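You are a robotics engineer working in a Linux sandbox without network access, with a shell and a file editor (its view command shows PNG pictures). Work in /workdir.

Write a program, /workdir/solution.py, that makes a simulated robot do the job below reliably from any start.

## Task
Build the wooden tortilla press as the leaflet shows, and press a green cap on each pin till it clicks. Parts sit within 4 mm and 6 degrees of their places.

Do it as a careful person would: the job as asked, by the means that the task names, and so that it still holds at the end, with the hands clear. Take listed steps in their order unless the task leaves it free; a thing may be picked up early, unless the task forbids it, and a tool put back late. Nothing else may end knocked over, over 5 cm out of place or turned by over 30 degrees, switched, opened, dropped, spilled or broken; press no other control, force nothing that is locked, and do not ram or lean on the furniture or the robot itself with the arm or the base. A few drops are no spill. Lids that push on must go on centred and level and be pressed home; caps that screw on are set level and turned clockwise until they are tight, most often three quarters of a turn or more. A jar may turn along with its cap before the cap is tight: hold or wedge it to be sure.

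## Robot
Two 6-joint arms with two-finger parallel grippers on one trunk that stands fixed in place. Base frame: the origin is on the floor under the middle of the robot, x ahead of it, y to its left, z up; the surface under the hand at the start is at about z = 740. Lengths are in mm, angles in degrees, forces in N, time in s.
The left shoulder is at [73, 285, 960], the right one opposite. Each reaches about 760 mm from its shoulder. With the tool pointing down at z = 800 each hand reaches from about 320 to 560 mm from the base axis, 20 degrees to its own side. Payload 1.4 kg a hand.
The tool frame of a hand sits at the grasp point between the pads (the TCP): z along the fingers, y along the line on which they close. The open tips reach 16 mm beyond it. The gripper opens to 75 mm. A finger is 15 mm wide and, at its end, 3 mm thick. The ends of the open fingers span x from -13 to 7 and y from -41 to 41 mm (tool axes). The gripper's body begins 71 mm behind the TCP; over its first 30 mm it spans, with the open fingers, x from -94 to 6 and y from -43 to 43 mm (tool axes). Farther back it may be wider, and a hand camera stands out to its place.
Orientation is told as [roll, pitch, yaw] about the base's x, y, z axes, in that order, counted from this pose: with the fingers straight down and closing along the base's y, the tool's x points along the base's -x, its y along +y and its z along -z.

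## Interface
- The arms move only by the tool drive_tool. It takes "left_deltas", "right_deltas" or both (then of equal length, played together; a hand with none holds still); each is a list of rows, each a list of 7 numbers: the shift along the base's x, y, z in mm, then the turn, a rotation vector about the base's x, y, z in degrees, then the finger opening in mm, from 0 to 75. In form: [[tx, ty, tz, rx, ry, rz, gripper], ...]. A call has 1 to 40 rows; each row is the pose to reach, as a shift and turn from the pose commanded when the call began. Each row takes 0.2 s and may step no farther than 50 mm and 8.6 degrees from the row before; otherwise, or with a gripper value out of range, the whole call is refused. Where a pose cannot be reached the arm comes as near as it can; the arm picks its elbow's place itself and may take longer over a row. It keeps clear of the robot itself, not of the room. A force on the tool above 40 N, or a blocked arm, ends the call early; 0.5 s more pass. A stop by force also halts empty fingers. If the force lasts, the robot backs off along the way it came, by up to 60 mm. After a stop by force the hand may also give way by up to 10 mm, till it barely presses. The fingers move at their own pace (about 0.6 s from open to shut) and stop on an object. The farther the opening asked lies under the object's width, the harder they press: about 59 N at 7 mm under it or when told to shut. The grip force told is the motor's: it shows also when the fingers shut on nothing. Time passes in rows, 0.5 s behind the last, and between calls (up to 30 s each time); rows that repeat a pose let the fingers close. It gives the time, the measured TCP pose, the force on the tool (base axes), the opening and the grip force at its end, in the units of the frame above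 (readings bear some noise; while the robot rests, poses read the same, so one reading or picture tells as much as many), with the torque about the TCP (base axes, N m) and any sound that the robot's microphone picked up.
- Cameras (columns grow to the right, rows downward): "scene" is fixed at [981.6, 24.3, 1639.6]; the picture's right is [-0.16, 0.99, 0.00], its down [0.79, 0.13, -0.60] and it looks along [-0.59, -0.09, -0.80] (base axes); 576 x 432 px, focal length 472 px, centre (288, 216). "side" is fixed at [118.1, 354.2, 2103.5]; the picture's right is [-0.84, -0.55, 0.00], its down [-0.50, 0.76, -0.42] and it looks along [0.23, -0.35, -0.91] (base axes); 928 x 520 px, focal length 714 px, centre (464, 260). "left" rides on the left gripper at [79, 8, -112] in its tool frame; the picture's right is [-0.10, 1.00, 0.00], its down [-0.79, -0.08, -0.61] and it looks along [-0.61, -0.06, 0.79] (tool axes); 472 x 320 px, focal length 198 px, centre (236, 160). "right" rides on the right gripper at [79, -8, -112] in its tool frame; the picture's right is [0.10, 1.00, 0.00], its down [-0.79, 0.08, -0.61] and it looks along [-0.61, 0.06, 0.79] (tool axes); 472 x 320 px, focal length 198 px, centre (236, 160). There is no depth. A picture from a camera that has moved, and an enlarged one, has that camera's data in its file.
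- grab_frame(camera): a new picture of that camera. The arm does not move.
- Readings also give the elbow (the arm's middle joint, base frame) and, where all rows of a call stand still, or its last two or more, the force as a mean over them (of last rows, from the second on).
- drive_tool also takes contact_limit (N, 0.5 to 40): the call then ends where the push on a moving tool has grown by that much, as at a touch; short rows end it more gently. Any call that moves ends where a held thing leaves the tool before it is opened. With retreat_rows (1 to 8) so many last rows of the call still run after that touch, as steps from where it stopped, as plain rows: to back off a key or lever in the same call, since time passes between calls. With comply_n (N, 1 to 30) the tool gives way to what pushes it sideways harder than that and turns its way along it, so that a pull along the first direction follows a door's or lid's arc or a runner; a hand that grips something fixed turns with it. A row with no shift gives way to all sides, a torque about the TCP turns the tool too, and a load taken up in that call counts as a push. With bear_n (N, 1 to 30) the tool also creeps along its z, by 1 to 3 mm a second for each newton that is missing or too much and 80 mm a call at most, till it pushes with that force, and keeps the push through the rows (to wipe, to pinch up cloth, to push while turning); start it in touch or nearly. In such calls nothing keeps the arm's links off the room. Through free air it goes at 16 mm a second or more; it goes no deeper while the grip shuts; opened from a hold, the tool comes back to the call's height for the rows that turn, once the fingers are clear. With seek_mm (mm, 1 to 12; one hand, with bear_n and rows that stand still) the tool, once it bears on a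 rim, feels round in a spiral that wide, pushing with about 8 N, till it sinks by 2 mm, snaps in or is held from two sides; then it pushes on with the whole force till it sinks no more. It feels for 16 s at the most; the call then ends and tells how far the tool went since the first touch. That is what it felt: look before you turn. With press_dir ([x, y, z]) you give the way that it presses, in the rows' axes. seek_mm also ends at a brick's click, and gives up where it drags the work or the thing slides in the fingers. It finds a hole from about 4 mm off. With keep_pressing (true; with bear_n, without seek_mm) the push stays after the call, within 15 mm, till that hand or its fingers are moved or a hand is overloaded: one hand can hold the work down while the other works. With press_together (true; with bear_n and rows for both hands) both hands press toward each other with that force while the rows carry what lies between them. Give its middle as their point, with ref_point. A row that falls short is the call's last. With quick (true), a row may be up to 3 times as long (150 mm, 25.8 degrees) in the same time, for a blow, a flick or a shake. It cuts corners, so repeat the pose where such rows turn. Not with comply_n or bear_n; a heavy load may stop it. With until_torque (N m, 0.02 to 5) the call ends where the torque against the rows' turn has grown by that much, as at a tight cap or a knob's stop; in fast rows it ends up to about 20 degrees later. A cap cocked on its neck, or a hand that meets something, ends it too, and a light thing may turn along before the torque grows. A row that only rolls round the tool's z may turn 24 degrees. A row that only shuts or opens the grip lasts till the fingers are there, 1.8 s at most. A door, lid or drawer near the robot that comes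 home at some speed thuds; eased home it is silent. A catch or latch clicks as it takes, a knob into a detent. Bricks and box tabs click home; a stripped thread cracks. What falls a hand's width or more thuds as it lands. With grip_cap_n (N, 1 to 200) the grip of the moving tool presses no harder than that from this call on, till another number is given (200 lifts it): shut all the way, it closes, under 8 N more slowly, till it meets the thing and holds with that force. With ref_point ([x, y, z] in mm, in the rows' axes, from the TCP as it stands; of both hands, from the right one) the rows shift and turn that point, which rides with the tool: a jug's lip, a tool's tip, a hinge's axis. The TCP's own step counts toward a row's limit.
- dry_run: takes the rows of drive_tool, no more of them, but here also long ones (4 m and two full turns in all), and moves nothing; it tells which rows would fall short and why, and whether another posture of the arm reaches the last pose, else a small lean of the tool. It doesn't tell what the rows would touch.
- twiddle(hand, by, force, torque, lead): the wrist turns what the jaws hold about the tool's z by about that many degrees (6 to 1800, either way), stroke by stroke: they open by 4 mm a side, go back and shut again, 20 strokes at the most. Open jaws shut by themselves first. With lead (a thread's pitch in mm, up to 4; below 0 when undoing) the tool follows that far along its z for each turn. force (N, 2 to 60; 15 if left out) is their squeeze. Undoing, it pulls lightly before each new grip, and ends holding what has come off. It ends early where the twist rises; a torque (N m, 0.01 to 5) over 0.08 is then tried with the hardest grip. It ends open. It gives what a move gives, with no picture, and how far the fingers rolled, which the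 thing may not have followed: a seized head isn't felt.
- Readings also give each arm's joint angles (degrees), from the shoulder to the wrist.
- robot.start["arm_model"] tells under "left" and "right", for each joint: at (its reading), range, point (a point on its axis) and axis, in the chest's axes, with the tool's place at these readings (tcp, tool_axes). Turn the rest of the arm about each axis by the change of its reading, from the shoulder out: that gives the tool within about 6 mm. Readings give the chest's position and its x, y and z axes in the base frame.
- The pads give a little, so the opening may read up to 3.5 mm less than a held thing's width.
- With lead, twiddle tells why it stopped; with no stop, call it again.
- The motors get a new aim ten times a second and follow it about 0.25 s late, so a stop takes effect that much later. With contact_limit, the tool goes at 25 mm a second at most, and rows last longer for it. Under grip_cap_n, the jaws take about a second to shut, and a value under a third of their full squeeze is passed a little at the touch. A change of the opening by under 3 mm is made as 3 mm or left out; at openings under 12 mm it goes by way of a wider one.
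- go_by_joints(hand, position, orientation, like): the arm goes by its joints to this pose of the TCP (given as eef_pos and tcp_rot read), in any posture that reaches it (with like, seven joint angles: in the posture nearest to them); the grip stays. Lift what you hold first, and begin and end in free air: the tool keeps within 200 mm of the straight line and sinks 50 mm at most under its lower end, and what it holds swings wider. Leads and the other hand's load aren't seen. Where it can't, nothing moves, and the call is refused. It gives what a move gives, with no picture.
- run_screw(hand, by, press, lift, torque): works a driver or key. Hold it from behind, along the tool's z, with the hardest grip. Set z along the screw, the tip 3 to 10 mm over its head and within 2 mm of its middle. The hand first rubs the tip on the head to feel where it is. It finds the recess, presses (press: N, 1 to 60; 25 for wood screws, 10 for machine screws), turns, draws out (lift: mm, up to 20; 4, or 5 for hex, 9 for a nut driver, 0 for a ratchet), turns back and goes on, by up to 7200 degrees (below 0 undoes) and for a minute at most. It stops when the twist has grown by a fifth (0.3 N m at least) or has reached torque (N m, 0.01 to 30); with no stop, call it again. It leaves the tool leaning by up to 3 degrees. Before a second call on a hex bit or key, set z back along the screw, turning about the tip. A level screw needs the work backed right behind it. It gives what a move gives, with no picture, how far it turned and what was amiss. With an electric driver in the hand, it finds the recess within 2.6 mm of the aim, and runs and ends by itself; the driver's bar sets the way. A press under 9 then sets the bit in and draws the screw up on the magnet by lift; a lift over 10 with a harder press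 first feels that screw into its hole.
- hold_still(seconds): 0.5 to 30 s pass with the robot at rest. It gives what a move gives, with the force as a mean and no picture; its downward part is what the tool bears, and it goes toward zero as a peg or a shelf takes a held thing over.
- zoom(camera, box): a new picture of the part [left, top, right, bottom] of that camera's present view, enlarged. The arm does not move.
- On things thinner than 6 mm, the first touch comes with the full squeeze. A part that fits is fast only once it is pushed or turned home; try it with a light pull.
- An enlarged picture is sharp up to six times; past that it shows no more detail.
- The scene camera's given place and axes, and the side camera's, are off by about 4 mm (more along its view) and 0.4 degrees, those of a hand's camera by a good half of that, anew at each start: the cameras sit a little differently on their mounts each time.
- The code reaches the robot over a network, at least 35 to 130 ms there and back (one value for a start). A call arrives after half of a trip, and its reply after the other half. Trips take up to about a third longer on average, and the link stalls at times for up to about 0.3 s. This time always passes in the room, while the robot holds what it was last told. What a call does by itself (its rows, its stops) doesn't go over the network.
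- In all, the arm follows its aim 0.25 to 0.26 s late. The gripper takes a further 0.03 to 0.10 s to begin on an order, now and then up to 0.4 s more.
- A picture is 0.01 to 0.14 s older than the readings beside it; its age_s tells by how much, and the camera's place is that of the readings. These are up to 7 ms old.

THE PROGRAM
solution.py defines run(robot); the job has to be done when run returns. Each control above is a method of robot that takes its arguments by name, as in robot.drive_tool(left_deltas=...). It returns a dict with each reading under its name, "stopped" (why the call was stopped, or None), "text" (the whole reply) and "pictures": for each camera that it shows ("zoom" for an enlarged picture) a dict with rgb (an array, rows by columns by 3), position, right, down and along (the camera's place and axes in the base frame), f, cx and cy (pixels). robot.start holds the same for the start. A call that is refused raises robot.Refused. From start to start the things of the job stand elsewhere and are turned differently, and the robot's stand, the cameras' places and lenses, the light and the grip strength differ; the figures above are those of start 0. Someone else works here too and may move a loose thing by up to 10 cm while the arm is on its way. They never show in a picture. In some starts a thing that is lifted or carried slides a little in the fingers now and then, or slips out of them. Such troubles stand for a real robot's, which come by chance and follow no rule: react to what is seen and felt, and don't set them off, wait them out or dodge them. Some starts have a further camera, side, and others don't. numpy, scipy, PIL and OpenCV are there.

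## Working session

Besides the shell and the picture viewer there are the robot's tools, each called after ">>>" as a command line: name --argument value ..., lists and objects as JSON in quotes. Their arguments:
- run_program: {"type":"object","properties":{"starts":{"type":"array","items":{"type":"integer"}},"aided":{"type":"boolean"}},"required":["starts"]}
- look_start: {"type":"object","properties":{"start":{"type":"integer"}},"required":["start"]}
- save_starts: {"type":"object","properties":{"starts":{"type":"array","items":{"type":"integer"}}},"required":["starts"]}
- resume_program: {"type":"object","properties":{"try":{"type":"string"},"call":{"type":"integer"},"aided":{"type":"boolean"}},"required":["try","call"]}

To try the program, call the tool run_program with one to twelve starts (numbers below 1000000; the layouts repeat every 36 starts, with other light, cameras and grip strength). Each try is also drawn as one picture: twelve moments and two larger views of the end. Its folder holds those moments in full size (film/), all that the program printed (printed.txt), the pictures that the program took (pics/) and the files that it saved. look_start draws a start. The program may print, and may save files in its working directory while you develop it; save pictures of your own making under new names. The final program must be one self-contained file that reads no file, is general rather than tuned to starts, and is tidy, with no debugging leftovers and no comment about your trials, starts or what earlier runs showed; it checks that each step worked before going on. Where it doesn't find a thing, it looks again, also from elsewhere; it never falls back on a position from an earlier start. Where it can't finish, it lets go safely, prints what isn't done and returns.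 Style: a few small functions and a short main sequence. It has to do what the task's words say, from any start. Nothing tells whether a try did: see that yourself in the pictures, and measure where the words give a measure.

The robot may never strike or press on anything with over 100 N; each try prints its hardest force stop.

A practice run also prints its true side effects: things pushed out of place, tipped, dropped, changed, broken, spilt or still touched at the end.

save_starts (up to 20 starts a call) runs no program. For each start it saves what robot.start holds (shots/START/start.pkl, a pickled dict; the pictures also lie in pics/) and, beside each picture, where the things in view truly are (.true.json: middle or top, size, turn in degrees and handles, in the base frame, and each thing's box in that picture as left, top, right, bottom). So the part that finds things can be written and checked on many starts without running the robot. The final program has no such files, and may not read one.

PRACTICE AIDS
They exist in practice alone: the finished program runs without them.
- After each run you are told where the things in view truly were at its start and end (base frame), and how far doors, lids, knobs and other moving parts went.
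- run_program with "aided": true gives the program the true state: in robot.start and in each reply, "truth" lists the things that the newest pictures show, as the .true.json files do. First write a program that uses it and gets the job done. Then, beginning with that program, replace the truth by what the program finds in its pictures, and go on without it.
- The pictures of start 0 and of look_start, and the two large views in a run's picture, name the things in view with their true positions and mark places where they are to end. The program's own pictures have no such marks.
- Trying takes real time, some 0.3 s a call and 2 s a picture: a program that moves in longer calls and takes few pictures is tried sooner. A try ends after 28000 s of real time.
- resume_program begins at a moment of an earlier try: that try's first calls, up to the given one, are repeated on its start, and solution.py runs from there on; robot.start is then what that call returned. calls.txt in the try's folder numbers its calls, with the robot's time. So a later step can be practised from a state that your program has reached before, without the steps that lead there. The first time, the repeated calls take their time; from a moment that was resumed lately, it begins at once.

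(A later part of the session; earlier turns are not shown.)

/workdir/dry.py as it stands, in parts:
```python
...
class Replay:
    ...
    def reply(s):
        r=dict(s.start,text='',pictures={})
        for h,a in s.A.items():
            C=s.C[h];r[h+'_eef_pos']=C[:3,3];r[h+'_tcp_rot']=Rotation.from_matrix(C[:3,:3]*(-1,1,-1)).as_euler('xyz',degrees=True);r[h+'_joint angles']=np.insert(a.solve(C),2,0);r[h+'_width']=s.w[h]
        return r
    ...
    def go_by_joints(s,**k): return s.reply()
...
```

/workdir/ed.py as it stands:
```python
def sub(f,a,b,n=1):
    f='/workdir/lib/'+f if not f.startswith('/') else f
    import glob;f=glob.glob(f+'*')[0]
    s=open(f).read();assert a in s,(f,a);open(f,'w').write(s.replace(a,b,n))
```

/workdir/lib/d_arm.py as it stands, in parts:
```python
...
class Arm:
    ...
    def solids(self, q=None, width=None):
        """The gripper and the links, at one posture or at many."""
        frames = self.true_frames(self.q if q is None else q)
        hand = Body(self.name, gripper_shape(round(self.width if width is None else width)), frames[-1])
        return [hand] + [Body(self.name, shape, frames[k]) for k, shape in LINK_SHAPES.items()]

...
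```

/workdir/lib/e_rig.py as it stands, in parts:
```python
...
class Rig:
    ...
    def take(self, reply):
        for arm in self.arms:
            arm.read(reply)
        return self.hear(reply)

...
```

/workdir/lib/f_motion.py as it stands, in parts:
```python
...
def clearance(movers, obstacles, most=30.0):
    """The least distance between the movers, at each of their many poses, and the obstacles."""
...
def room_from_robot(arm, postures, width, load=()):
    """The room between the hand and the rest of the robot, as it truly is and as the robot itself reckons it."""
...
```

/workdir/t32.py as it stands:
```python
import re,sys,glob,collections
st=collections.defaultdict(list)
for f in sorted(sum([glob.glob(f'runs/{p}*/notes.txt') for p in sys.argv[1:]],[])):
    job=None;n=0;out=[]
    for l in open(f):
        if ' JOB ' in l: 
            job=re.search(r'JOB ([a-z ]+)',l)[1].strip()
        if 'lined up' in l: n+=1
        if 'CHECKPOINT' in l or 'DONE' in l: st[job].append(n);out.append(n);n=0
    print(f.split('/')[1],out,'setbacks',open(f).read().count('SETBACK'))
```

```bash
cd /workdir && cat lib/a_geometry.py lib/d_arm.py lib/g_look.py
```

```text
"""Builds the wooden tortilla press: posts, lid, pin, lever, pin, caps.

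The cameras match the edges of known shapes, which places the parts and calibrates the arms.
Lengths are in mm and angles in degrees; a pose is a 4x4 matrix in the base frame.
"""
import contextlib
import dataclasses
import functools
import itertools

import cv2
import numpy as np
from numpy.linalg import inv, norm
from scipy.linalg import block_diag
from scipy.spatial.transform import Rotation

X, Y, Z = np.eye(3)
RAD = np.pi / 180
RANDOM = np.random.default_rng(0)


class Setback(Exception):
    """A step did not work out."""


# ---------------------------------------------------------------- geometry

def pose(shift=(0, 0, 0), turn=(0, 0, 0)):
    """Pose(s) from shift(s) and rotation vector(s)."""
    shift, turn = np.broadcast_arrays(np.asarray(shift, float), np.asarray(turn, float))
    T = np.zeros(shift.shape[:-1] + (4, 4))
    T[..., :3, :3] = Rotation.from_rotvec(turn.reshape(-1, 3) * RAD).as_matrix().reshape(shift.shape + (3,))
    T[..., :3, 3], T[..., 3, 3] = shift, 1
    return T


def spin(axis, angle):
    return pose(turn=np.multiply.outer(angle, axis))


def rotvec(T):
    R = T[..., :3, :3]
    return Rotation.from_matrix(R.reshape(-1, 3, 3)).as_rotvec().reshape(R.shape[:-1]) / RAD


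def gap(A, B):
    """Shift and turn that lead from A to B, in A's axes."""
    D = inv(A) @ B
    return np.concatenate([D[..., :3, 3], rotvec(D)], -1)


def nudge(T, step):
    return T @ pose(step[..., :3], step[..., 3:])


def carry(T, points):
    """Points (n, 3) as placed by the pose(s) T."""
    return np.asarray(points, float) @ T[..., :3, :3].swapaxes(-1, -2) + T[..., None, :3, 3]


def moved(T, shift):
    return pose(shift) @ T


def between(A, B, count):
    """Poses on the straight way from A to B, without A."""
    return nudge(A, np.outer(np.arange(1, count + 1) / count, gap(A, B)))


def unit(v):
    return v / np.maximum(norm(v, axis=-1, keepdims=True), 1e-9)


def spread(shift, turn):
    """Covariance of a pose from its deviations in shift and in turn."""
    return np.diag(np.r_[np.broadcast_to(shift, 3), np.broadcast_to(turn, 3)] ** 2.0)


def grid(*axes):
    return np.array(list(itertools.product(*axes)), float)


# ---------------------------------------------------------------- the arms

LOWER = np.array([-148, -88, 2, -88, 2, -118.])
UPPER = np.array([173, 118, 175, 88, 178, 118.])
FRICTION = np.array([0.28, 0.45, 0.3, 0.65, 0.68, 0.5])  # degrees by which a joint trails its aim
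LOAD_FRICTION = np.array([0, 0.085, 0.07, 0.15, 0.15, 0])  # and by how many more for each N m
JUMP = np.array([0.06, 0.15, 0.25, 0.18, 0.15, 0.18])  # degrees by which a sticking joint misses a short step
STIFFNESS = np.array([80, 80, 80, 10, 10, 10]) * 1000 * RAD  # N mm for each degree
WRIST_TO_TOOL = pose((44, 0, 166.3))
LINK_SHAPES = {1: Shape([((-45, -50, -40), (45, 50, 305))], pitch=40), 2: Shape([((-100, -45, -35), (35, 45, 280))], pitch=40),
               3: Shape([((-70, -38, 35), (70, 38, 108)), ((-35, -45, -35), (35, 45, 40))], pitch=25),
               6: Shape([((-14, -14, -126), (78, 14, -108)), ((74, -21, -134), (100, 21, -103))])}
OFFSET, DRIFT, SAG, PLAY, BASE, MOUNT = (slice(k, k + 6) for k in range(0, 36, 6))
DOUBTS = np.r_[1, 1, 1, 3, 3, 3, [0.08] * 6, 0.1, 0.2, 0.2, 0.5, 0.5, 0.5, [0.08] * 6,
               10, 10, 5, 0.7, 0.7, 0.7, 2.5, 2.5, 2.5, 0.3, 0.3, 0.3]


@functools.cache
def gripper_shape(width):
    boxes = [((-96, -52, -86), (9, 52, -58)), ((-92, -30, -140), (-14, 30, -86))]
    for back, front in itertools.pairwise((-58, -46, -37, -28, -20, -12, -6, 0, 5, 10, 13, 16)):
        heel = np.interp(back, (-51, -37, -22, 0, 16), (-93, -55, -40, -20, -7))
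        thickness = np.interp(back, (-55, 0, 16), (27, 7, 3))
        boxes += [((heel, y, back), (7, y + thickness, front)) for y in (width / 2, -width / 2 - thickness)]
    return Shape(boxes)


def weight_torques(q):
    """Roughly what the arm's own weight asks of each joint, in N m."""
    upper, fore, hand = np.moveaxis(np.cumsum(q[..., 1:4], -1) * RAD, -1, 0)
    side = (q[..., 4] - 90) * RAD
    wrist = (1.07 + 0.55 * np.cos(side)) * np.sin(hand)
    elbow = wrist + 4.9 * np.sin(fore) - 1.4 * np.cos(fore)
    return np.stack([0 * side, elbow + 8.5 * np.sin(upper), elbow, wrist, 0.55 * np.cos(hand) * np.sin(side), 0 * side], -1)


def picture_pose(picture):
    axes = np.array([picture['right'], picture['down'], picture['along']]).T
    return pose(picture['position'], rotvec(axes))


def leverage(T, frame, shift=np.zeros(3), turn=np.zeros(3)):
    """How the pose T moves, in its own axes, when a frame that carries it shifts and turns in that frame's axes."""
    D = inv(T) @ frame
    shift, turn = D[:3, :3] @ shift, D[:3, :3] @ turn
    return np.r_[shift + np.cross(D[:3, 3], turn) * RAD, turn]


class Arm:
    """One arm: its kinematics, and a running estimate of how far it truly is from what its motors read."""

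    def __init__(self, name, start):
        self.name, self.sign = name, 1 if name == 'right' else -1
        self.stand = pose((60, -300 * self.sign, 960))
        self.axes = (self.sign * Z, Y, Y, Y, self.sign * X, self.sign * Z)
        self.errors, self.cov = np.zeros(36), np.diag(DOUBTS ** 2)
        self.mount = inv(self.told_pose(start)) @ picture_pose(start['pictures'][name])
        self.camera = Body(name)
        self.q = np.delete(start[name + '_joint angles'], 2)
        self.lean, self.drags, self.grip, self.held = np.zeros(6), np.zeros((2, 6)), 75.0, None
        self.read(start)
        self.aim = self.q

    def told_pose(self, reply):
        T = pose(reply[self.name + '_eef_pos'])
        T[:3, :3] = Rotation.from_euler('xyz', reply[self.name + '_tcp_rot'], degrees=True).as_matrix() * (-1, 1, -1)
        return T

    def frames(self, q, stand):
        """The frames of the six joints and of the tool."""
        shifts = ((0, 0, 0), (20, 0, 0), (0, 0, 264), (-60, 0, 245), (0, 0, 74), (0, 0, 0))
        angles = np.moveaxis(q - (0, 0, 0, 0, 90, 0), -1, 0)
        steps = [pose(shift, np.multiply.outer(angle, axis)) for shift, angle, axis in zip(shifts, angles, self.axes)]
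        return list(itertools.accumulate([stand, *steps, WRIST_TO_TOOL], np.matmul))[1:]

    def ideal_tool(self, q):
        return self.frames(q, self.stand)[-1]

    def bend(self, q):
        """True joint angles less the read ones."""
        e = self.errors
        return e[OFFSET] + e[DRIFT] + e[SAG] * weight_torques(q) + e[PLAY] * self.lean

    def true_stand(self):
        return nudge(self.stand, self.errors[BASE])

    def true_frames(self, q):
        return self.frames(q + self.bend(q), self.true_stand())

    def jacobian(self, frames, T):
        return np.array([leverage(T, frame, turn=axis) for frame, axis in zip(frames, self.axes)]).T

    def solve(self, T):
        """Joint readings at which the tool truly stands at the pose(s) T; NaN where it cannot."""
        W = inv(self.true_stand()) @ T @ inv(WRIST_TO_TOOL)
        x, y, z = np.moveaxis(W[..., :3, 3], -1, 0)
        swing = np.arctan2(y, x)
        M = spin(Z, -swing / RAD) @ W
        pitch = np.arctan2(M[..., 0, 2], M[..., 2, 2]) % (2 * np.pi)
        out, up, forearm = np.hypot(x, y) - 20 - 74 * np.sin(pitch), z - 74 * np.cos(pitch), np.hypot(60, 245)
        cosine = (out ** 2 + up ** 2 - 264 ** 2 - forearm ** 2) / (2 * 264 * forearm)
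        fold = np.arccos(np.clip(cosine, -1, 1))
        shoulder = np.arctan2(out, up) - np.arctan2(forearm * np.sin(fold), 264 + forearm * cosine)
        elbow = fold + np.arctan2(60, 245)
        q = np.stack([self.sign * swing, shoulder, elbow, pitch - shoulder - elbow,
                      np.pi / 2 - self.sign * np.arcsin(np.clip(M[..., 1, 2], -1, 1)),
                      self.sign * np.arctan2(M[..., 1, 0], M[..., 1, 1])], -1) / RAD
        return np.where(np.abs(cosine)[..., None] < 1, q - self.bend(q), np.nan)

    def read(self, reply):
        """Takes in a reply's readings; the tool's read pose refines the rounded joint angles."""
        q = np.delete(reply[self.name + '_joint angles'], 2)
        frames = self.frames(q, self.stand)
        rows = np.vstack([np.eye(6), self.jacobian(frames, frames[-1]) * np.repeat([[0.4], [1]], 3, 0)])
        miss = gap(frames[-1], self.told_pose(reply)) * np.repeat([0.4, 1], 3)
        q = q + np.linalg.lstsq(rows, np.r_[np.zeros(6), miss], rcond=None)[0]
        keep = np.ones(36)
        keep[DRIFT] = np.exp(-norm(q - self.q) / 25)
        self.errors, self.cov = self.errors * keep, self.cov * np.outer(keep, keep) + np.diag(DOUBTS ** 2 * (1 - keep ** 2))
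        self.lean = np.where(np.abs(q - self.q) > 0.15, np.sign(q - self.q), self.lean)
        self.q, self.width = q, reply[self.name + '_width']
        self.predict()

    def predict(self):
        frames = self.true_frames(self.q)
        self.tool = frames[-1]
        self.expected = self.camera.local = nudge(self.tool @ self.mount, self.errors[MOUNT])
        J, stand = self.jacobian(frames, self.expected), self.true_stand()
        base = np.array([leverage(self.expected, stand, unit6[:3], unit6[3:]) for unit6 in np.eye(6)]).T
        self.slopes = np.hstack([J, J, J * weight_torques(self.q), J * self.lean, base, np.eye(6)])
        self.camera.cov = self.slopes @ self.cov @ self.slopes.T + spread(0.1, 0.02)

    def learn(self):
        """Passes what the pictures told of the camera's pose on to the estimate of the errors."""
        before = self.slopes @ self.cov @ self.slopes.T + spread(0.1, 0.02)
        gain = self.cov @ self.slopes.T @ inv(before)
        self.errors = self.errors + gain @ gap(self.expected, self.camera.local)
        self.cov = self.cov - gain @ (before - self.camera.cov) @ gain.T
        self.predict()

    def solids(self, q=None, width=None):
        """The gripper and the links, at one posture or at many."""
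        frames = self.true_frames(self.q if q is None else q)
        hand = Body(self.name, gripper_shape(round(self.width if width is None else width)), frames[-1])
        return [hand] + [Body(self.name, shape, frames[k]) for k, shape in LINK_SHAPES.items()]

    def lag(self, q, way):
        """By how much the joints trail their aims when they go that way, from -1 to 1."""
        learnt = self.drags[0] * (1 - way) / 2 + self.drags[1] * (1 + way) / 2
        return way * (FRICTION + LOAD_FRICTION * np.abs(weight_torques(q))) + learnt

    def give(self, q, force, tip):
        """How far beyond q the soft joints must aim to push with a force at the tip, and to bear the load."""
        frames = self.true_frames(q)
        loads = [(force, frames[-1] @ tip)]
        if self.held:
            loads.append((self.held.weight * Z, frames[-1] @ self.grasp()))
        torques = sum(np.stack([np.sum(np.cross(T[..., :3, 3] - frame[..., :3, 3], push) * (frame[..., :3, :3] @ axis), -1)
                                for frame, axis in zip(frames, self.axes)], -1) for push, T in loads)
        return torques / STIFFNESS

    def grasp(self):
        """The held part's pose in the tool's frame."""
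        return inv(self.tool) @ self.held.T


# ---------------------------------------------------------------- looking

def take_bearings(rig, views):
    """Places a camera whose pose is still doubtful by the bed and the board."""
    camera, solids = views[0].camera, [rig.stage] + rig.placed()
    start, doubt = camera.local, camera.cov
    swivel(views[0], [rig.stage])
    camera.cov = spread(np.sqrt(np.diag(doubt)[:3]) + 5, 1)
    fit(views[:1], [rig.stage], [camera], solids)
    camera.cov = spread(3, 0.5)
    share, count = agreement(fit(views, [rig.stage], [camera], solids, (0.5, 0.1)), rig.stage)
    if share > 0.55 and count > 100:
        camera.cov = inv(inv(camera.cov) + inv(doubt))
        return True
    camera.local, camera.cov = start, doubt
    return False


def observe(rig, views, parts=()):
    """Fits the cameras and the given parts to the views; returns the agreement for each view and body."""
    cameras = list(dict.fromkeys([view.camera for view in views] + [part.parent for part in parts if part.parent]))
    found = fit(views, [rig.stage, *parts], cameras + list(parts), [rig.stage] + rig.placed())
    for arm in rig.arms:
        if arm.camera in cameras:
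            arm.learn()
    for camera in rig.fixed:
        if camera in cameras:
            camera.cov = camera.cov + spread(0.1, 0.01)
    return found


def sight(rig, camera, points):
    """The share of the points that the camera can see now."""
    view = View(rig.lenses[camera.name], camera)
    solids = [rig.stage] + rig.placed() + rig.blockers(camera)
    return np.mean(view.holds(*view.project(points)) & (first_hit(camera.T[:3, 3], points, solids, 1) > 0.97))


def fixed_views(rig, point, span):
    """Enlarged views of the point from those fixed cameras that see it."""
    around = point + grid((-20, 20), (-20, 20), (10, 30))
    return [rig.snap(camera, point, span) for camera in rig.fixed if sight(rig, camera, around) > 0.4]


def vantage(rig, arm, point, distance, side=Z):
    """The cost and the posture from which the arm's camera sees the point best, from about that side."""
    back = unit(side + RANDOM.normal(0, 0.5, (1500, 3)))
    right = unit(np.cross(back, RANDOM.normal(size=back.shape)))
    eyes = pose(point + back * distance * RANDOM.uniform(0.9, 1.2, (len(back), 1)))
    eyes[:, :3, :3] = np.stack([right, np.cross(right, back), -back], -1)
    postures = arm.solve(eyes @ spin(X, -17) @ inv(arm.mount))
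    costs = strain(postures) + 4 * (1 - back @ unit(side)) + np.nan_to_num(norm(postures - arm.q, axis=1)) / 150
    best = np.argsort(costs)[:min(60, np.isfinite(costs).sum())]
    for k in best[room_along(rig, arm, postures[best]) > 25] if len(best) else ():
        if first_hit(eyes[k, :3, 3], point[None], rig.placed() + rig.other(arm).solids())[0] > 0.85:
            return costs[k], postures[k]
    return np.inf, None


def overview(rig, point, span, distance=340, side=Z, arms=None):
    """Views of the surroundings of a point from the better placed of the arms, fit to keep."""
    offers = [(*vantage(rig, arm, point, distance, side), arm) for arm in arms or rig.arms]
    _, posture, arm = min(offers, key=lambda offer: offer[0])
    if posture is None:
        return []
    try:
        travel(rig, arm, posture)
    except Setback:
        return []
    views = [rig.snap(arm.camera), rig.snap(arm.camera, point, span)]
    if np.diag(arm.camera.cov)[3:].max() < 0.6:
        observe(rig, views)
    elif take_bearings(rig, views):
        arm.learn()
    else:
        return []
    for view in views:
        view.camera = Body(arm.name, None, arm.camera.T, arm.camera.cov)
    return views
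```

```bash
cd /workdir && cat lib/h_find.py lib/i_survey.py lib/b2_parts.py; cat devlog.py xe.py
```

```text
# ---------------------------------------------------------------- finding things

WAYS = np.vstack([Z, spin(Z, np.arange(8) * 22.5)[:, :3, 0]])
CONVINCING = 0.57  # the merit from which a find counts
SIDES = Z, Z - X, Z + X, Z - Y, Z + Y
FLIPS = pose(turn=[0 * X, 180 * Z, 180 * Y, 180 * X])


def likeness(colours, hue):
    """How well colours match a hue, which is given by the logarithms of red and of blue over green."""
    logs = np.log(colours + 12)
    return np.exp(-0.5 * sum(((logs[..., k] - logs[..., 1] - mean) / width) ** 2 for k, (mean, width) in zip((0, 2), hue)))


def clue_maps(view, known, hue, blur):
    """For each pixel, how clearly an unexplained edge runs by along each of the WAYS, and how well the hue fits."""
    unexplained = np.ones(view.size[::-1], np.float32)
    for body in known:
        _, pixels, _, normals, _, _ = outline(view, body, visible_edges(view, body, known, 3))
        lines = np.stack([pixels + normals[:, ::-1] * (-k, k) for k in (-2.5, 2.5)], 1)
        cv2.polylines(unexplained, list(np.int32(lines)), False, 0, 3)
    columns, rows = np.meshgrid(*(np.float32(np.arange(n) - c) for n, c in zip(view.size, view.centre)))
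    normals = [(rows * z - view.f * y, view.f * x - columns * z) for x, y, z in (WAYS @ view.camera.T[:3, :3]).tolist()]
    maps = [edges - 0.7 * cv2.blur(edges, (int(12 * blur),) * 2) for edges in edge_maps(view, normals, blur, unexplained)]
    return np.dstack(maps + [likeness(view.image, hue)])


def free_depth(view, pixels, bodies):
    """How far the view reaches at each pixel before it meets one of the bodies."""
    blocks = grid(*(np.arange(2, n + 2, 4) for n in view.size))
    ends = carry(view.camera.T, np.c_[(blocks - view.centre) / view.f, np.ones(len(blocks))])
    depths = first_hit(view.camera.T[:3, 3], ends, bodies + view.blockers, 1).reshape(-1, (view.size[1] + 3) // 4)
    return depths[pixels[:, 0] // 4, pixels[:, 1] // 4]


def evidence(views, known, hue, cells, size):
    """For each cell of space, the mean clues from those views in which nothing hides it."""
    total, count = np.zeros((len(cells), len(WAYS) + 1), np.float32), np.full((len(cells), 1), 0.5, np.float32)
    for view in views:
        pixels, depth = view.project(cells)
        seen = np.flatnonzero(view.holds(pixels, depth, 2))
        pixels = pixels[seen].astype(int)
        clear = depth[seen] < free_depth(view, pixels, known) + 2 * size
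        if clear.any():
            maps = clue_maps(view, known, hue, 0.5 * size * view.f / np.median(depth[seen]))
            total[seen[clear]] += maps[pixels[clear, 1], pixels[clear, 0]]
            count[seen[clear]] += 1
    return total / count


def floor_under(points, bodies):
    """The height of the highest of the bodies at each point's place."""
    floor = np.full(len(points), -np.inf)
    for body in bodies:
        local = carry(inv(body.T), points)[:, :2]
        for low, high in body.shape.boxes:
            inside = ((local > low[:2]) & (local < high[:2])).all(1)
            floor[inside] = np.maximum(floor[inside], body.T[2, 3] + high[2])
    return floor


def sunk(shape, T, bodies, depth):
    return bool(clearance([Body('', shape, T[None])], bodies)[0] < -depth)


def candidates(views, known, thing, rests, places, size, most):
    """The poses, among the resting poses at the places, that the views bear out best."""
    shape = thing.shape
    chosen = np.unique(np.c_[shape.points // (3 * size), shape.edge], axis=0, return_index=True)[1]
    chosen = chosen[::len(chosen) // 70 + 1]
    ways = np.abs(shape.along[chosen] @ rests[:, :3, :3].swapaxes(1, 2) @ WAYS.T).argmax(-1)
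    ways = np.c_[ways, np.full((len(rests), len(shape.core)), len(WAYS))]
    points = np.round(carry(rests, np.vstack([shape.points[chosen], shape.core])) / size).astype(int)
    steps = np.round(places / size).astype(int)
    low, high = steps.min(0) + points.min((0, 1)), steps.max(0) + points.max((0, 1)) + 1
    cells = (np.indices(high - low).reshape(3, -1).T + low) * size
    clues, strides = evidence(views, known, thing.hue, cells, size).T.ravel(), np.cumprod([1, *(high - low)[:0:-1]])[::-1]
    starts, scores = (steps - low) @ strides, []
    for shifts in points @ strides + ways * len(cells):
        edges, hues = (sum(clues[starts + k] for k in some) / len(some) for some in np.split(shifts, [len(chosen)]))
        scores.append(edges * (hues + 0.1))
    scores = np.array(scores)
    found = []
    while len(found) < most and scores.max() > 0:
        rest, place = np.unravel_index(scores.argmax(), scores.shape)
        T = moved(rests[rest], places[place])
        alike = np.sum(np.abs(np.sum(rests * rests[rest], 1)[:, :3]), 1) > 2.85
        scores[np.ix_(alike, np.abs(steps - steps[place]).max(1) <= 2)] = -1
        found += [T] * (not sunk(shape, T, known, 5))
    return found


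def hole_signs(view, body, solids):
    """Up to 1 for each of the body's holes that the view shows; below 0 where it shows a plain face instead."""
    marks, signs = body.shape.points[body.shape.flat], 0
    for side in np.unique(np.sign(marks[:, 0])):
        rim = marks[np.sign(marks[:, 0]) == side]
        points = carry(body.T, np.vstack([rim.mean(0) + size * (rim - rim.mean(0)) for size in (0.45, 1.6)]))
        pixels, depth = view.project(points)
        if view.holds(pixels, depth).all() and (first_hit(view.camera.T[:3, 3], points, solids + view.blockers, 0.3) > 1).all():
            inside, around = np.median(np.log(view.image[tuple(pixels[:, ::-1].astype(int).T)] + 12).reshape(2, -1, 3), 1)
            clearness = np.clip(np.sqrt(np.linalg.eigvalsh(np.cov(pixels.T))[0] + 1e-6) / 2 - 0.4, 0, 1)
            signs += clearness * min(np.abs(inside - around).max() / 0.22 - 0.8, 1)
    return signs


def audition(views, known, part, T, leeway, loose=True):
    """Fits a copy of the part, starting from T; returns how well it does, and the copy."""
    axes = np.kron(np.eye(2), T[:3, :3])
    trial = Body(part.name, part.shape, T, axes.T @ leeway @ axes)
    share, count = agreement(fit(views, [trial], [trial], known + [trial], (1, 0.4, 0.15, 0.05)), trial)
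    merit = share * count / (count + 20) + 0.15 * np.tanh(sum(hole_signs(view, trial, known + [trial]) for view in views))
    core, hues = carry(trial.T, part.shape.core), [0]
    for view in views:
        pixels, depth = view.project(core)
        seen = view.holds(pixels, depth) & (first_hit(view.camera.T[:3, 3], core, known + view.blockers, 1) > 1)
        hues.extend(likeness(view.image[tuple(pixels[seen, ::-1].astype(int).T)], part.hue))
    return merit * min(1, 0.5 + np.mean(hues)) * (not (loose and sunk(part.shape, trial.T, known, 3))), trial


def find(rig, part, views, middle, reach):
    """The likeliest pose of the part within reach of the middle, its merit, and its lead over the part turned round."""
    known, size = [rig.stage] + [other for other in rig.placed() if other is not part], part.grain
    places = middle * (1, 1, 0) + grid(*(np.arange(-r, r, size) for r in reach), [0])
    places[:, 2] = floor_under(places, [rig.stage] + rig.furniture)
    places, trials = places[np.isfinite(places[:, 2])], [(0, Body(part.name, None, pose(middle)))]
    trials += [audition(views, known, part, T, spread(4, 4), loose=False) for T in part.hunches]
    for rests, leeway in ((part.rests, spread((size, size, 2), (2, 2, 8))), (part.leans, spread(6, 8))):
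        turned = (spin(Z, np.arange(0, 360, part.yaw_step))[:, None] @ rests).reshape(-1, 4, 4)
        if len(places) and (rests is part.rests or best_of(trials)[0] < CONVINCING):
            guesses = candidates(views, known, part, turned, places, size, part.guesses)
            trials += [audition(views, known, part, T, leeway) for T in guesses]
            trials += [audition(views, known, part, best_of(trials)[1].T @ flip, leeway) for flip in FLIPS]
    merit, best = best_of(trials)
    rivals = [m for m, t in trials[-len(FLIPS):] if norm(carry(t.T - best.T, part.shape.hole)) > 10]
    note(part.name, np.array([t[0] for t in trials]), max(rivals, default=0))
    return best, merit, merit - max(rivals, default=0)


def best_of(trials):
    return max(trials, key=lambda trial: trial[0])


def locate(rig, part, middle, reach, views=(), sides=SIDES):
    """Looks for the part, in the views and then from one side after the other, till it is found."""
    views, focus, span = list(views), middle, 2 * min(*reach, 170) + 2 * part.shape.half.max()
    for side in [None] * bool(views) + list(sides):
        if side is not None:
            views += overview(rig, focus, span, max(200, 0.9 * span), side) + fixed_views(rig, focus, span)
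        best, merit, lead = find(rig, part, views, middle, reach)
        if merit > CONVINCING:
            part.local, part.cov, part.unsure = best.local, best.cov, lead < 0.11 or merit < 0.7
            return
        if merit > 0.4:
            focus = best.T[:3, 3]


def make_sure(rig, part):
    """Looks at a part from close by, and for its hole from either end, till it is clear how it lies."""
    views, part.hunches = [], [part.T]
    for T in part.T @ FLIPS:
        hole = carry(T, part.shape.hole)[0]
        views += overview(rig, hole, 130, 200, 1.1 * Z - T[:3, 0]) + fixed_views(rig, hole, 130)
        best, merit, lead = find(rig, part, views, part.T[:3, 3], (16, 16))
        if merit > CONVINCING and lead > 0.09:
            break
    part.local, part.cov, part.unsure = best.local if merit > CONVINCING else None, best.cov, False


def remeasure(rig, arm, part, doubt, point=None, hosts=()):
    """Measures the part anew from close by, with the parts that are to take it; tells whether it was there."""
    span, point = (60 + 2 * part.shape.half.max(), part.T[:3, 3]) if point is None else (110, point)
    views = [rig.snap(arm.camera), rig.snap(arm.camera, point, span)] + fixed_views(rig, point, span)
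    before, part.cov = part.local, part.cov + doubt
    share, count = agreement(observe(rig, views, [part, *hosts]), part)
    note('  confirm', part.name, share, count, gap(before, part.local), np.sqrt(np.diag(part.cov)))
    if share < 0.72:
        trials = [(share, part.local)]
        while len(trials) < (12 if best_of(trials)[0] > 0.76 else 60):
            step = RANDOM.multivariate_normal(np.zeros(6), (4 + len(trials) / 6) * doubt)
            part.local, part.cov = nudge(before, step), 3 * doubt
            share, count = agreement(fit(views, [part], [part], [rig.stage] + rig.placed()), part)
            trials.append((share * (count > 25), part.local))
        part.local, part.cov = best_of(trials)[1], doubt
        share, count = agreement(observe(rig, views, [part, *hosts]), part)
        note('  again', part.name, share, count, gap(before, part.local), np.array([t[0] for t in trials]))
    if share < 0.6 or count < 25:
        part.local, part.cov = before, doubt
    return part.local is not before


def confirm(rig, arm, part, *details):
    if not remeasure(rig, arm, part, *details):
        raise Setback(f'the {part.name} is not where it should be')


TABLE = (-260, -900, -100), (600, 500, -12)
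LAUNDRY = ((-200, -700, -12), (22, -478, 32)), ((100, -700, -12), (280, -475, 42))
KEEP_OUT = ((-260, -700, 0), (200, 450, 105)), ((130, -400, 0), (500, 400, 140)), ((220, -400, 0), (500, 400, 260))


def find_stage(rig):
    """Finds the board and the bed with the fixed cameras, and places these cameras by them."""
    places, yaws = grid(np.arange(300, 700, 6), np.arange(-400, 400, 6), [752]), spin(Z, np.arange(-8, 9, 1.5))
    for swing in (0, -35, 20):
        rig.drive({arm: steps(arm, arm.aim, PARKED + (swing, 0, 0, 0, 0, 0)) for arm in rig.arms})
        views, trials = [rig.snap(camera) for camera in rig.fixed], []
        for view in views:
            for T in candidates([view], [], rig.stage, yaws, places, 6, 3):
                trial = Body('stage', rig.stage.shape, T, spread((6, 6, 3), (0.4, 0.4, 1)))
                share, count = agreement(fit([view], [trial], [trial]), trial)
                trials.append(((share - 0.45) * count, pose([*trial.T[:2, 3], 752], rotvec(trial.T) * Z)))
        merit, rig.stage.local = best_of(trials)
        if merit > 30:
            middle = rig.stage.T[:3, 3]
            rig.fixed = [v.camera for v in views if take_bearings(rig, [v, rig.snap(v.camera, middle, 400)])]
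            _, rig.laundry = rig.furniture = [Body('', Shape(boxes, pitch=999), rig.stage.T) for boxes in ([TABLE], LAUNDRY)]
            return
    raise Setback('the press bed is not to be seen')


def survey(rig):
    """Views of the whole work place."""
    spots = carry(rig.stage.T, [(-60, -250, 0), (-60, 0, 0), (-60, 250, 0)])
    views = [rig.snap(camera, spot, 520) for camera in rig.fixed for spot in spots]
    for arm, spots in ((rig.right, [(0, -100), (-130, -130), (-130, -370), (100, -400), (120, -150)]),
                       (rig.left, [(0, 60), (-140, 120), (0, 290), (130, 60)])):
        for x, y in spots:
            views += overview(rig, carry(rig.stage.T, [(x, y, 20)])[0], 250, arms=[arm])
        park(rig, arm)
    return views


def find_parts(rig):
    """Finds the parts whose places are not known, keeping high above them, then settles which way round they lie."""
    def missing():
        return [part for part in rig.parts if part.local is None]

    views, rig.keep_out = [], [Body('anything', Shape(KEEP_OUT, pitch=999), rig.stage.T)]
    try:
        for part in missing():
            if part.hunches:
                locate(rig, part, part.hunches[0][:3, 3], (140, 140), sides=SIDES[:3])
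        for sides in ((), SIDES[:1], SIDES[1:]):
            views += survey(rig) if missing() else []
            for part in missing():
                middle, reach = ((260, 0, 0), (100, 250)) if part.name == 'leaflet' else ((0, -50, 0), (240, 480))
                locate(rig, part, carry(rig.stage.T, [middle])[0], reach, views, sides)
    finally:
        rig.keep_out = []
    for part in rig.placed():
        if part.unsure and not missing():
            make_sure(rig, part)
    if missing():
        raise Setback(f'the {missing()[0].name} is not to be found')


# ---------------------------------------------------------------- the parts

LIGHT, DARK = ((0.18, 0.09), (-0.34, 0.12)), ((0.46, 0.13), (-0.3, 0.17))
RED, GREEN, WHITE = ((0.78, 0.18), (-0.09, 0.11)), ((-0.34, 0.09), (-0.36, 0.1)), ((0.07, 0.12), (-0.1, 0.12))
PINCH = pose((-3, 0, 8))  # the pads' middle in the tool's frame


class Part(Body):
    """A loose thing, with its hue, the ways it can rest and be gripped, and its weight in N."""

    def __init__(self, name, shape, hue, rests, grips=(), weight=0):
        super().__init__(name, shape)
        self.hue, self.weight = hue, weight
        self.hunches, self.unsure, self.fitted = [], False, False
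        self.grips, self.widths, self.costs = (np.array([grip[k] for grip in grips]) for k in range(3))
        radius = norm(shape.skin, axis=1).max()
        self.grain, self.guesses = 4 if radius < 200 else 8, 40 if radius < 20 else 12
        self.yaw_step = min(20, 2.2 * self.grain / radius / RAD)
        self.rests = grounded(shape, pose(turn=rests))
        leans = [spin(axis, angle) @ T for T in self.rests for axis in (X, Y) for angle in (-25, 25)]
        self.leans = grounded(shape, np.array(leans))


def grounded(shape, poses):
    return moved(poses, -carry(poses, shape.skin)[..., 2].min(-1)[:, None] * Z)


def grips(closing, down, width, points, tilts, reach, cost=0.0):
    """Tool poses in a part's frame whose fingers reach that far down past a point, with their widths and costs.

    A positive tilt leans the hand toward its camera.
    """
    ends, found = gripper_shape(0).skin[gripper_shape(0).skin[:, 2] > -1], []
    for sign, point, tilt in itertools.product((1, -1), points, tilts):
        axes = np.array([np.cross(sign * closing, down), sign * closing, down]).T
        T = pose(point, rotvec(axes)) @ spin(Y, -tilt) @ inv(PINCH)
        T = moved(T, (reach - ((carry(T, ends) - point) @ down).max()) * down)
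        found.append((T, width, cost + ((tilt - 10) / 60) ** 2))
    return found


def all_round(ways, axis, step):
    return [(S @ T, *rest) for S in spin(axis, np.arange(0, 360, step)) for T, *rest in ways]


def make_post(name, height, hue):
    top, spots = [height / 2 * Z], np.outer((height / 2 - 18, 0, 20 - height / 2), Z)
    ways = grips(X, -Z, 14, top, range(-60, 61, 10), 26) + grips(Y, -Z, 32, top, range(-60, 61, 10), 26)
    flat = grips(X, Y, 14, spots, range(-30, 46, 15), 12)
    for roll, reach in ((0, 5), (-10, 2), (10, 2)):
        down, across, _ = spin(Z, roll)[:3, :3].T
        flat += grips(across, down, 32, spots, (-30, -15, 0, 15, 25, 35, 45), reach, abs(roll) / 7)
    rests = [0 * X, 180 * X, 90 * X, -90 * X, 90 * Y, -90 * Y]
    return Part(name, post_shape(height), hue, rests, ways + all_round(flat, Z, 180), height / 350)


def make_lid():
    ways = grips(X, -Z, 28, [(0, y, 35) for y in (4, -12, 20)], range(-30, 51, 10), 10)
    return Part('lid', lid_shape(), DARK, [0 * X], ways, 4.0)


def make_lever():
    ways = grips(X, -Z, 28, np.outer((0, -30, 30), Y), range(-30, 51, 10), 8)
    return Part('lever', lever_shape(), DARK, [0 * X, 90 * Y], all_round(ways, Y, 180), 1.3)


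def make_pin():
    ways = grips(Y, -Z, 20, [-39 * X], range(-10, 51, 10), 7.5)
    return Part('pin', pin_shape(), RED, [0 * X], all_round(ways, X, 45), 0.35)


def make_cap():
    ways = grips(Y, -Z, 20, [3 * X, 8 * X], range(-45, 46, 15), 7.5)
    return Part('cap', cap_shape(), GREEN, [0 * X, 90 * Y, -90 * Y], all_round(ways, X, 45), 0.1)


def make_leaflet():
    return Part('leaflet', leaflet_shape(), WHITE, [-60 * Y])


def make_parts():
    posts = [make_post(*kind) for kind in [('tall post', 99.8, DARK)] * 2 + [('short post', 74.6, LIGHT)] * 2]
    return [make_leaflet(), make_lid(), make_lever(), make_pin(), make_pin(), make_cap(), make_cap(), *posts]


import pickle as _pickle,sys as _sys,types as _types,os as _os,copy as _copy
class _Logged:
    def __init__(s,r):
        s._r=r;s.start=r.start;s.Refused=r.Refused;s._f=open('log.pkl','wb');_pickle.dump(s._pack(r.start),s._f);s.calls=0
    def _pack(s,d):
        d=dict(d)
        if d.get('pictures'): d['pictures']={k:dict(p,rgb=None) for k,p in d['pictures'].items()}
        return d
    def __getattr__(s,n):
        def call(**k):
            s.calls+=1;_calls[0]=s.calls
            try: r=getattr(s._r,n)(**k)
            except s._r.Refused as e:
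                _pickle.dump((n,k,str(e)),s._f);s._f.flush();raise
            _pickle.dump((n,k,s._pack(r)),s._f);s._f.flush();return r
        return call
_notes=[None];_calls=[0]
def note(*a):
    if _notes[0] is None: _notes[0]=open(globals().get('NOTES','notes.txt'),'w')
    with np.printoptions(precision=1,suppress=True,linewidth=250): print(_calls[0],*[round(float(x),2) if isinstance(x,(float,np.floating)) else x for x in a],file=_notes[0],flush=True)
_G=globals()
class _P(_pickle.Pickler):
    def persistent_id(s,o):
        if isinstance(o,type) and _G.get(o.__name__) is o and o.__name__ in('Rig','Arm','Body','Part','Shape','Job','View'): return o.__name__
        if isinstance(o,_Logged) or type(o).__name__=='Replay': return 'None'
    def reducer_override(s,o):
        if type(o).__name__ in('Rig','Arm','Body','Part','Shape','Job','View'): return object.__new__,(type(o),),o.__dict__
        return NotImplemented
class _U(_pickle.Unpickler):
    def persistent_load(s,n): return _G.get(n)
def _key(r): return '%.1f_%.1f_%.1f'%(r['time'],r['left_eef_pos'][0],r['right_eef_pos'][0])
def checkpoint(rig,tag):
    if type(rig.robot).__name__=='Replay': rig.robot.hold_still(seconds=.5);return
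    r=rig.robot.hold_still(seconds=.5);rig.calls=rig.robot.calls
    lenses=rig.lenses;rig.lenses={k:dict(p,rgb=np.zeros(p['rgb'].shape,np.uint8)[:,:,:1]) for k,p in lenses.items()}
    import gzip
    with gzip.open(f'ck_{_key(r)}.pkl','wb') as f: _P(f).dump(rig)
    rig.lenses=lenses;note('CHECKPOINT',tag,r['time'])
def resume(robot):
    import glob,gzip
    if robot.start['time']<.3: return None
    rig=_U(gzip.open(min(sorted(glob.glob('/workdir/runs/*/ck_*.pkl'))[::-1],key=lambda f:np.abs(np.array(f.split('ck_')[1][:-4].split('_'),float)-np.array(_key(robot.start).split('_'),float))@(5,1,1)))).load();rig.robot=robot;robot.calls=_calls[0]=rig.calls
    for p,q in zip(rig.parts,make_parts()): p.__dict__.update({k:v for k,v in q.__dict__.items() if k not in('local','cov','parent','hunches','unsure','fitted')})
    for p in rig.parts: p.__dict__.setdefault('unsure',False);p.__dict__.setdefault('hunches',[]);p.__dict__.setdefault('fitted',any(j.part is p for j in rig.jobs))
    rig.__dict__.setdefault('keep_out',[])
    _,rig.laundry=rig.furniture=[Body('',Shape(b,pitch=999),rig.stage.T) for b in([TABLE],LAUNDRY)]
    jobs=leaflet_steps()
    for j,o in zip(jobs,rig.jobs): j.part=o.part
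    rig.jobs=jobs
    return rig
_run=run
def run(robot): _run(robot if type(robot).__name__=='Replay' else _Logged(robot))
def run(robot):
    rig=resume(robot)
    try:
        if rig is None:
            rig=Rig(robot);rig.jobs=leaflet_steps();find_stage(rig)
        while job:=next_job(rig,rig.jobs):
            complete(rig,job);checkpoint(rig,job.name)
    except (Setback,robot.Refused) as e: print('GAVE UP',e);note('GAVE UP',e)
    stand_clear(rig,([j for j in rig.jobs if not j.part] or rig.jobs)[0]);note('END')
```

```bash
cd /workdir && python3 - <<'E'
from ed import sub
sub('e_r', """        arm.aim = arm.q
        self.take(self.robot.go_by_joints(hand=arm.name, position=list(reply[arm.name + '_eef_pos']),
                                          orientation=list(reply[arm.name + '_tcp_rot'])))
""", """        arm.aim = arm.q
        with contextlib.suppress(self.robot.Refused):
            self.take(self.robot.go_by_joints(hand=arm.name, position=list(reply[arm.name + '_eef_pos']),
                                              orientation=list(reply[arm.name + '_tcp_rot'])))
""")
sub('j_p', """    room = min(np.minimum(clearance(arm.solids(*way), things), room_from_robot(arm, *way) / 2).min() for way in (shut, wide))
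""", """    room = min(min(clearance(arm.solids(*way), things).min(),
                   room_from_robot(arm, *way).min() / 2 + (1.5 if arm.held is part else -0.5)) for way in (shut, wide))
""")
E
python3 t32.py 031; ls runs | tail -20; cat nn.sh
```

```text
031_start18 [2, 1, 1, 1, 2] setbacks 11
031_start19 [1, 2, 19, 1, 6, 1, 3, 1, 1, 13] setbacks 2
031_start20 [1, 1, 3, 1, 4, 1, 2, 1, 1, 1] setbacks 0
031_start21 [1, 1, 1, 1, 2] setbacks 10
031_start22 [10, 3, 1, 5, 1, 1, 3, 1, 32, 8] setbacks 5
031_start23 [1, 2, 1, 1, 7, 4, 1, 3, 1, 2] setbacks 0
031_start24 [1, 1, 10, 2, 2, 1, 6, 2, 1, 1] setbacks 0
031_start25 [1, 2, 1, 1, 2, 1, 8, 1, 1, 2] setbacks 5
029_start80
029_start82
029_start84
029_start85
029_start86
029_start87
029_start89
030_start80
031_start18
031_start19
031_start20
031_start21
031_start22
031_start23
031_start24
031_start25
032_start21
033_start21
034_start21
035_start20
#!/bin/bash
# usage: nn.sh run from to  -> notes between call numbers
awk -v a=$2 -v b=$3 '$1+0>=a && $1+0<=b' runs/$1/notes.txt | sed -E 's/ +/ /g' | cut -c1-${4:-170}
```

```bash
cd /workdir && grep -n -E "JOB|SETBACK|STOPPED|CHECKPOINT|TEXT" runs/031_start22/notes.txt | cut -c1-260
```

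```text
1:5 JOB tall post (21.8, -112, 54.1) 0
68:212 CHECKPOINT tall post 263.2
69:212 JOB short post (21.8, 112, 41.5) 0
92:273 CHECKPOINT short post 332.8
93:273 JOB short post (-21.8, 112, 41.5) 0
110:303 CHECKPOINT short post 373.1
111:303 JOB tall post (-21.8, -112, 54.1) 0
153:396 CHECKPOINT tall post 488.8
154:396 JOB lid (0, 0, 28) 0
167:427 STOPPED stopped in row 10 (right hand): the arm was blocked; the commanded pose is now the measured one ['time: 538.0', "right joints allow a turn about the tool's z of: [100.0, -130.0]", 'stops so far: 1', 'stopped in row 10 (right hand): the arm was 
168:428 SETBACK stopped in row 10 (right hand): the arm was blocked; the commanded pose is now the measured one
169:428 JOB lid (0, 0, 28) 1
184:463 CHECKPOINT lid 571.7
185:463 JOB pin (-0.8, 112, 61.3) 0
209:510 CHECKPOINT pin 627.0
210:510 JOB lever (0, 11.5, 86) 0
238:591 CHECKPOINT lever 713.7
239:591 JOB pin (-0.8, -112, 86.3) 0
262:635 CHECKPOINT pin 764.5
263:635 JOB cap (40.2, 112, 61.3) 0
299:749 STOPPED stopped in row 6 (left hand): the arm was blocked; the commanded pose is now the measured one ['time: 905.5', "left joints allow a turn about the tool's z of: [140.0, -90.0]", 'stops so far: 2', 'stopped in row 6 (left hand): the arm was blocke
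300:750 SETBACK it found no way there; nothing moved
301:750 JOB cap (40.2, 112, 61.3) 1
352:949 SETBACK the cap does not go in
353:949 JOB cap (40.2, 112, 61.3) 2
402:1140 SETBACK the cap does not go in
403:1140 JOB cap (40.2, 112, 61.3) 3
433:1226 TEXT ['heard: snap']
438:1238 CHECKPOINT cap 1437.5
439:1238 JOB cap (40.2, -112, 86.3) 0
484:1378 STOPPED stopped in row 6 (left hand): the force on the tool passed its limit at 40 N (the readings are from after the stop); the commanded pose is now the measured one ['time: 1636.0', "left joints allow a turn about the tool's z of: [150.0, -80.0]", 
485:1380 SETBACK stopped in row 6 (left hand): the force on the tool passed its limit at 40 N (the readings are from after the stop); the commanded pose is now the measured one
486:1380 JOB cap (40.2, -112, 86.3) 1
501:1426 TEXT ['heard: snap']
506:1437 CHECKPOINT cap 1713.1
```

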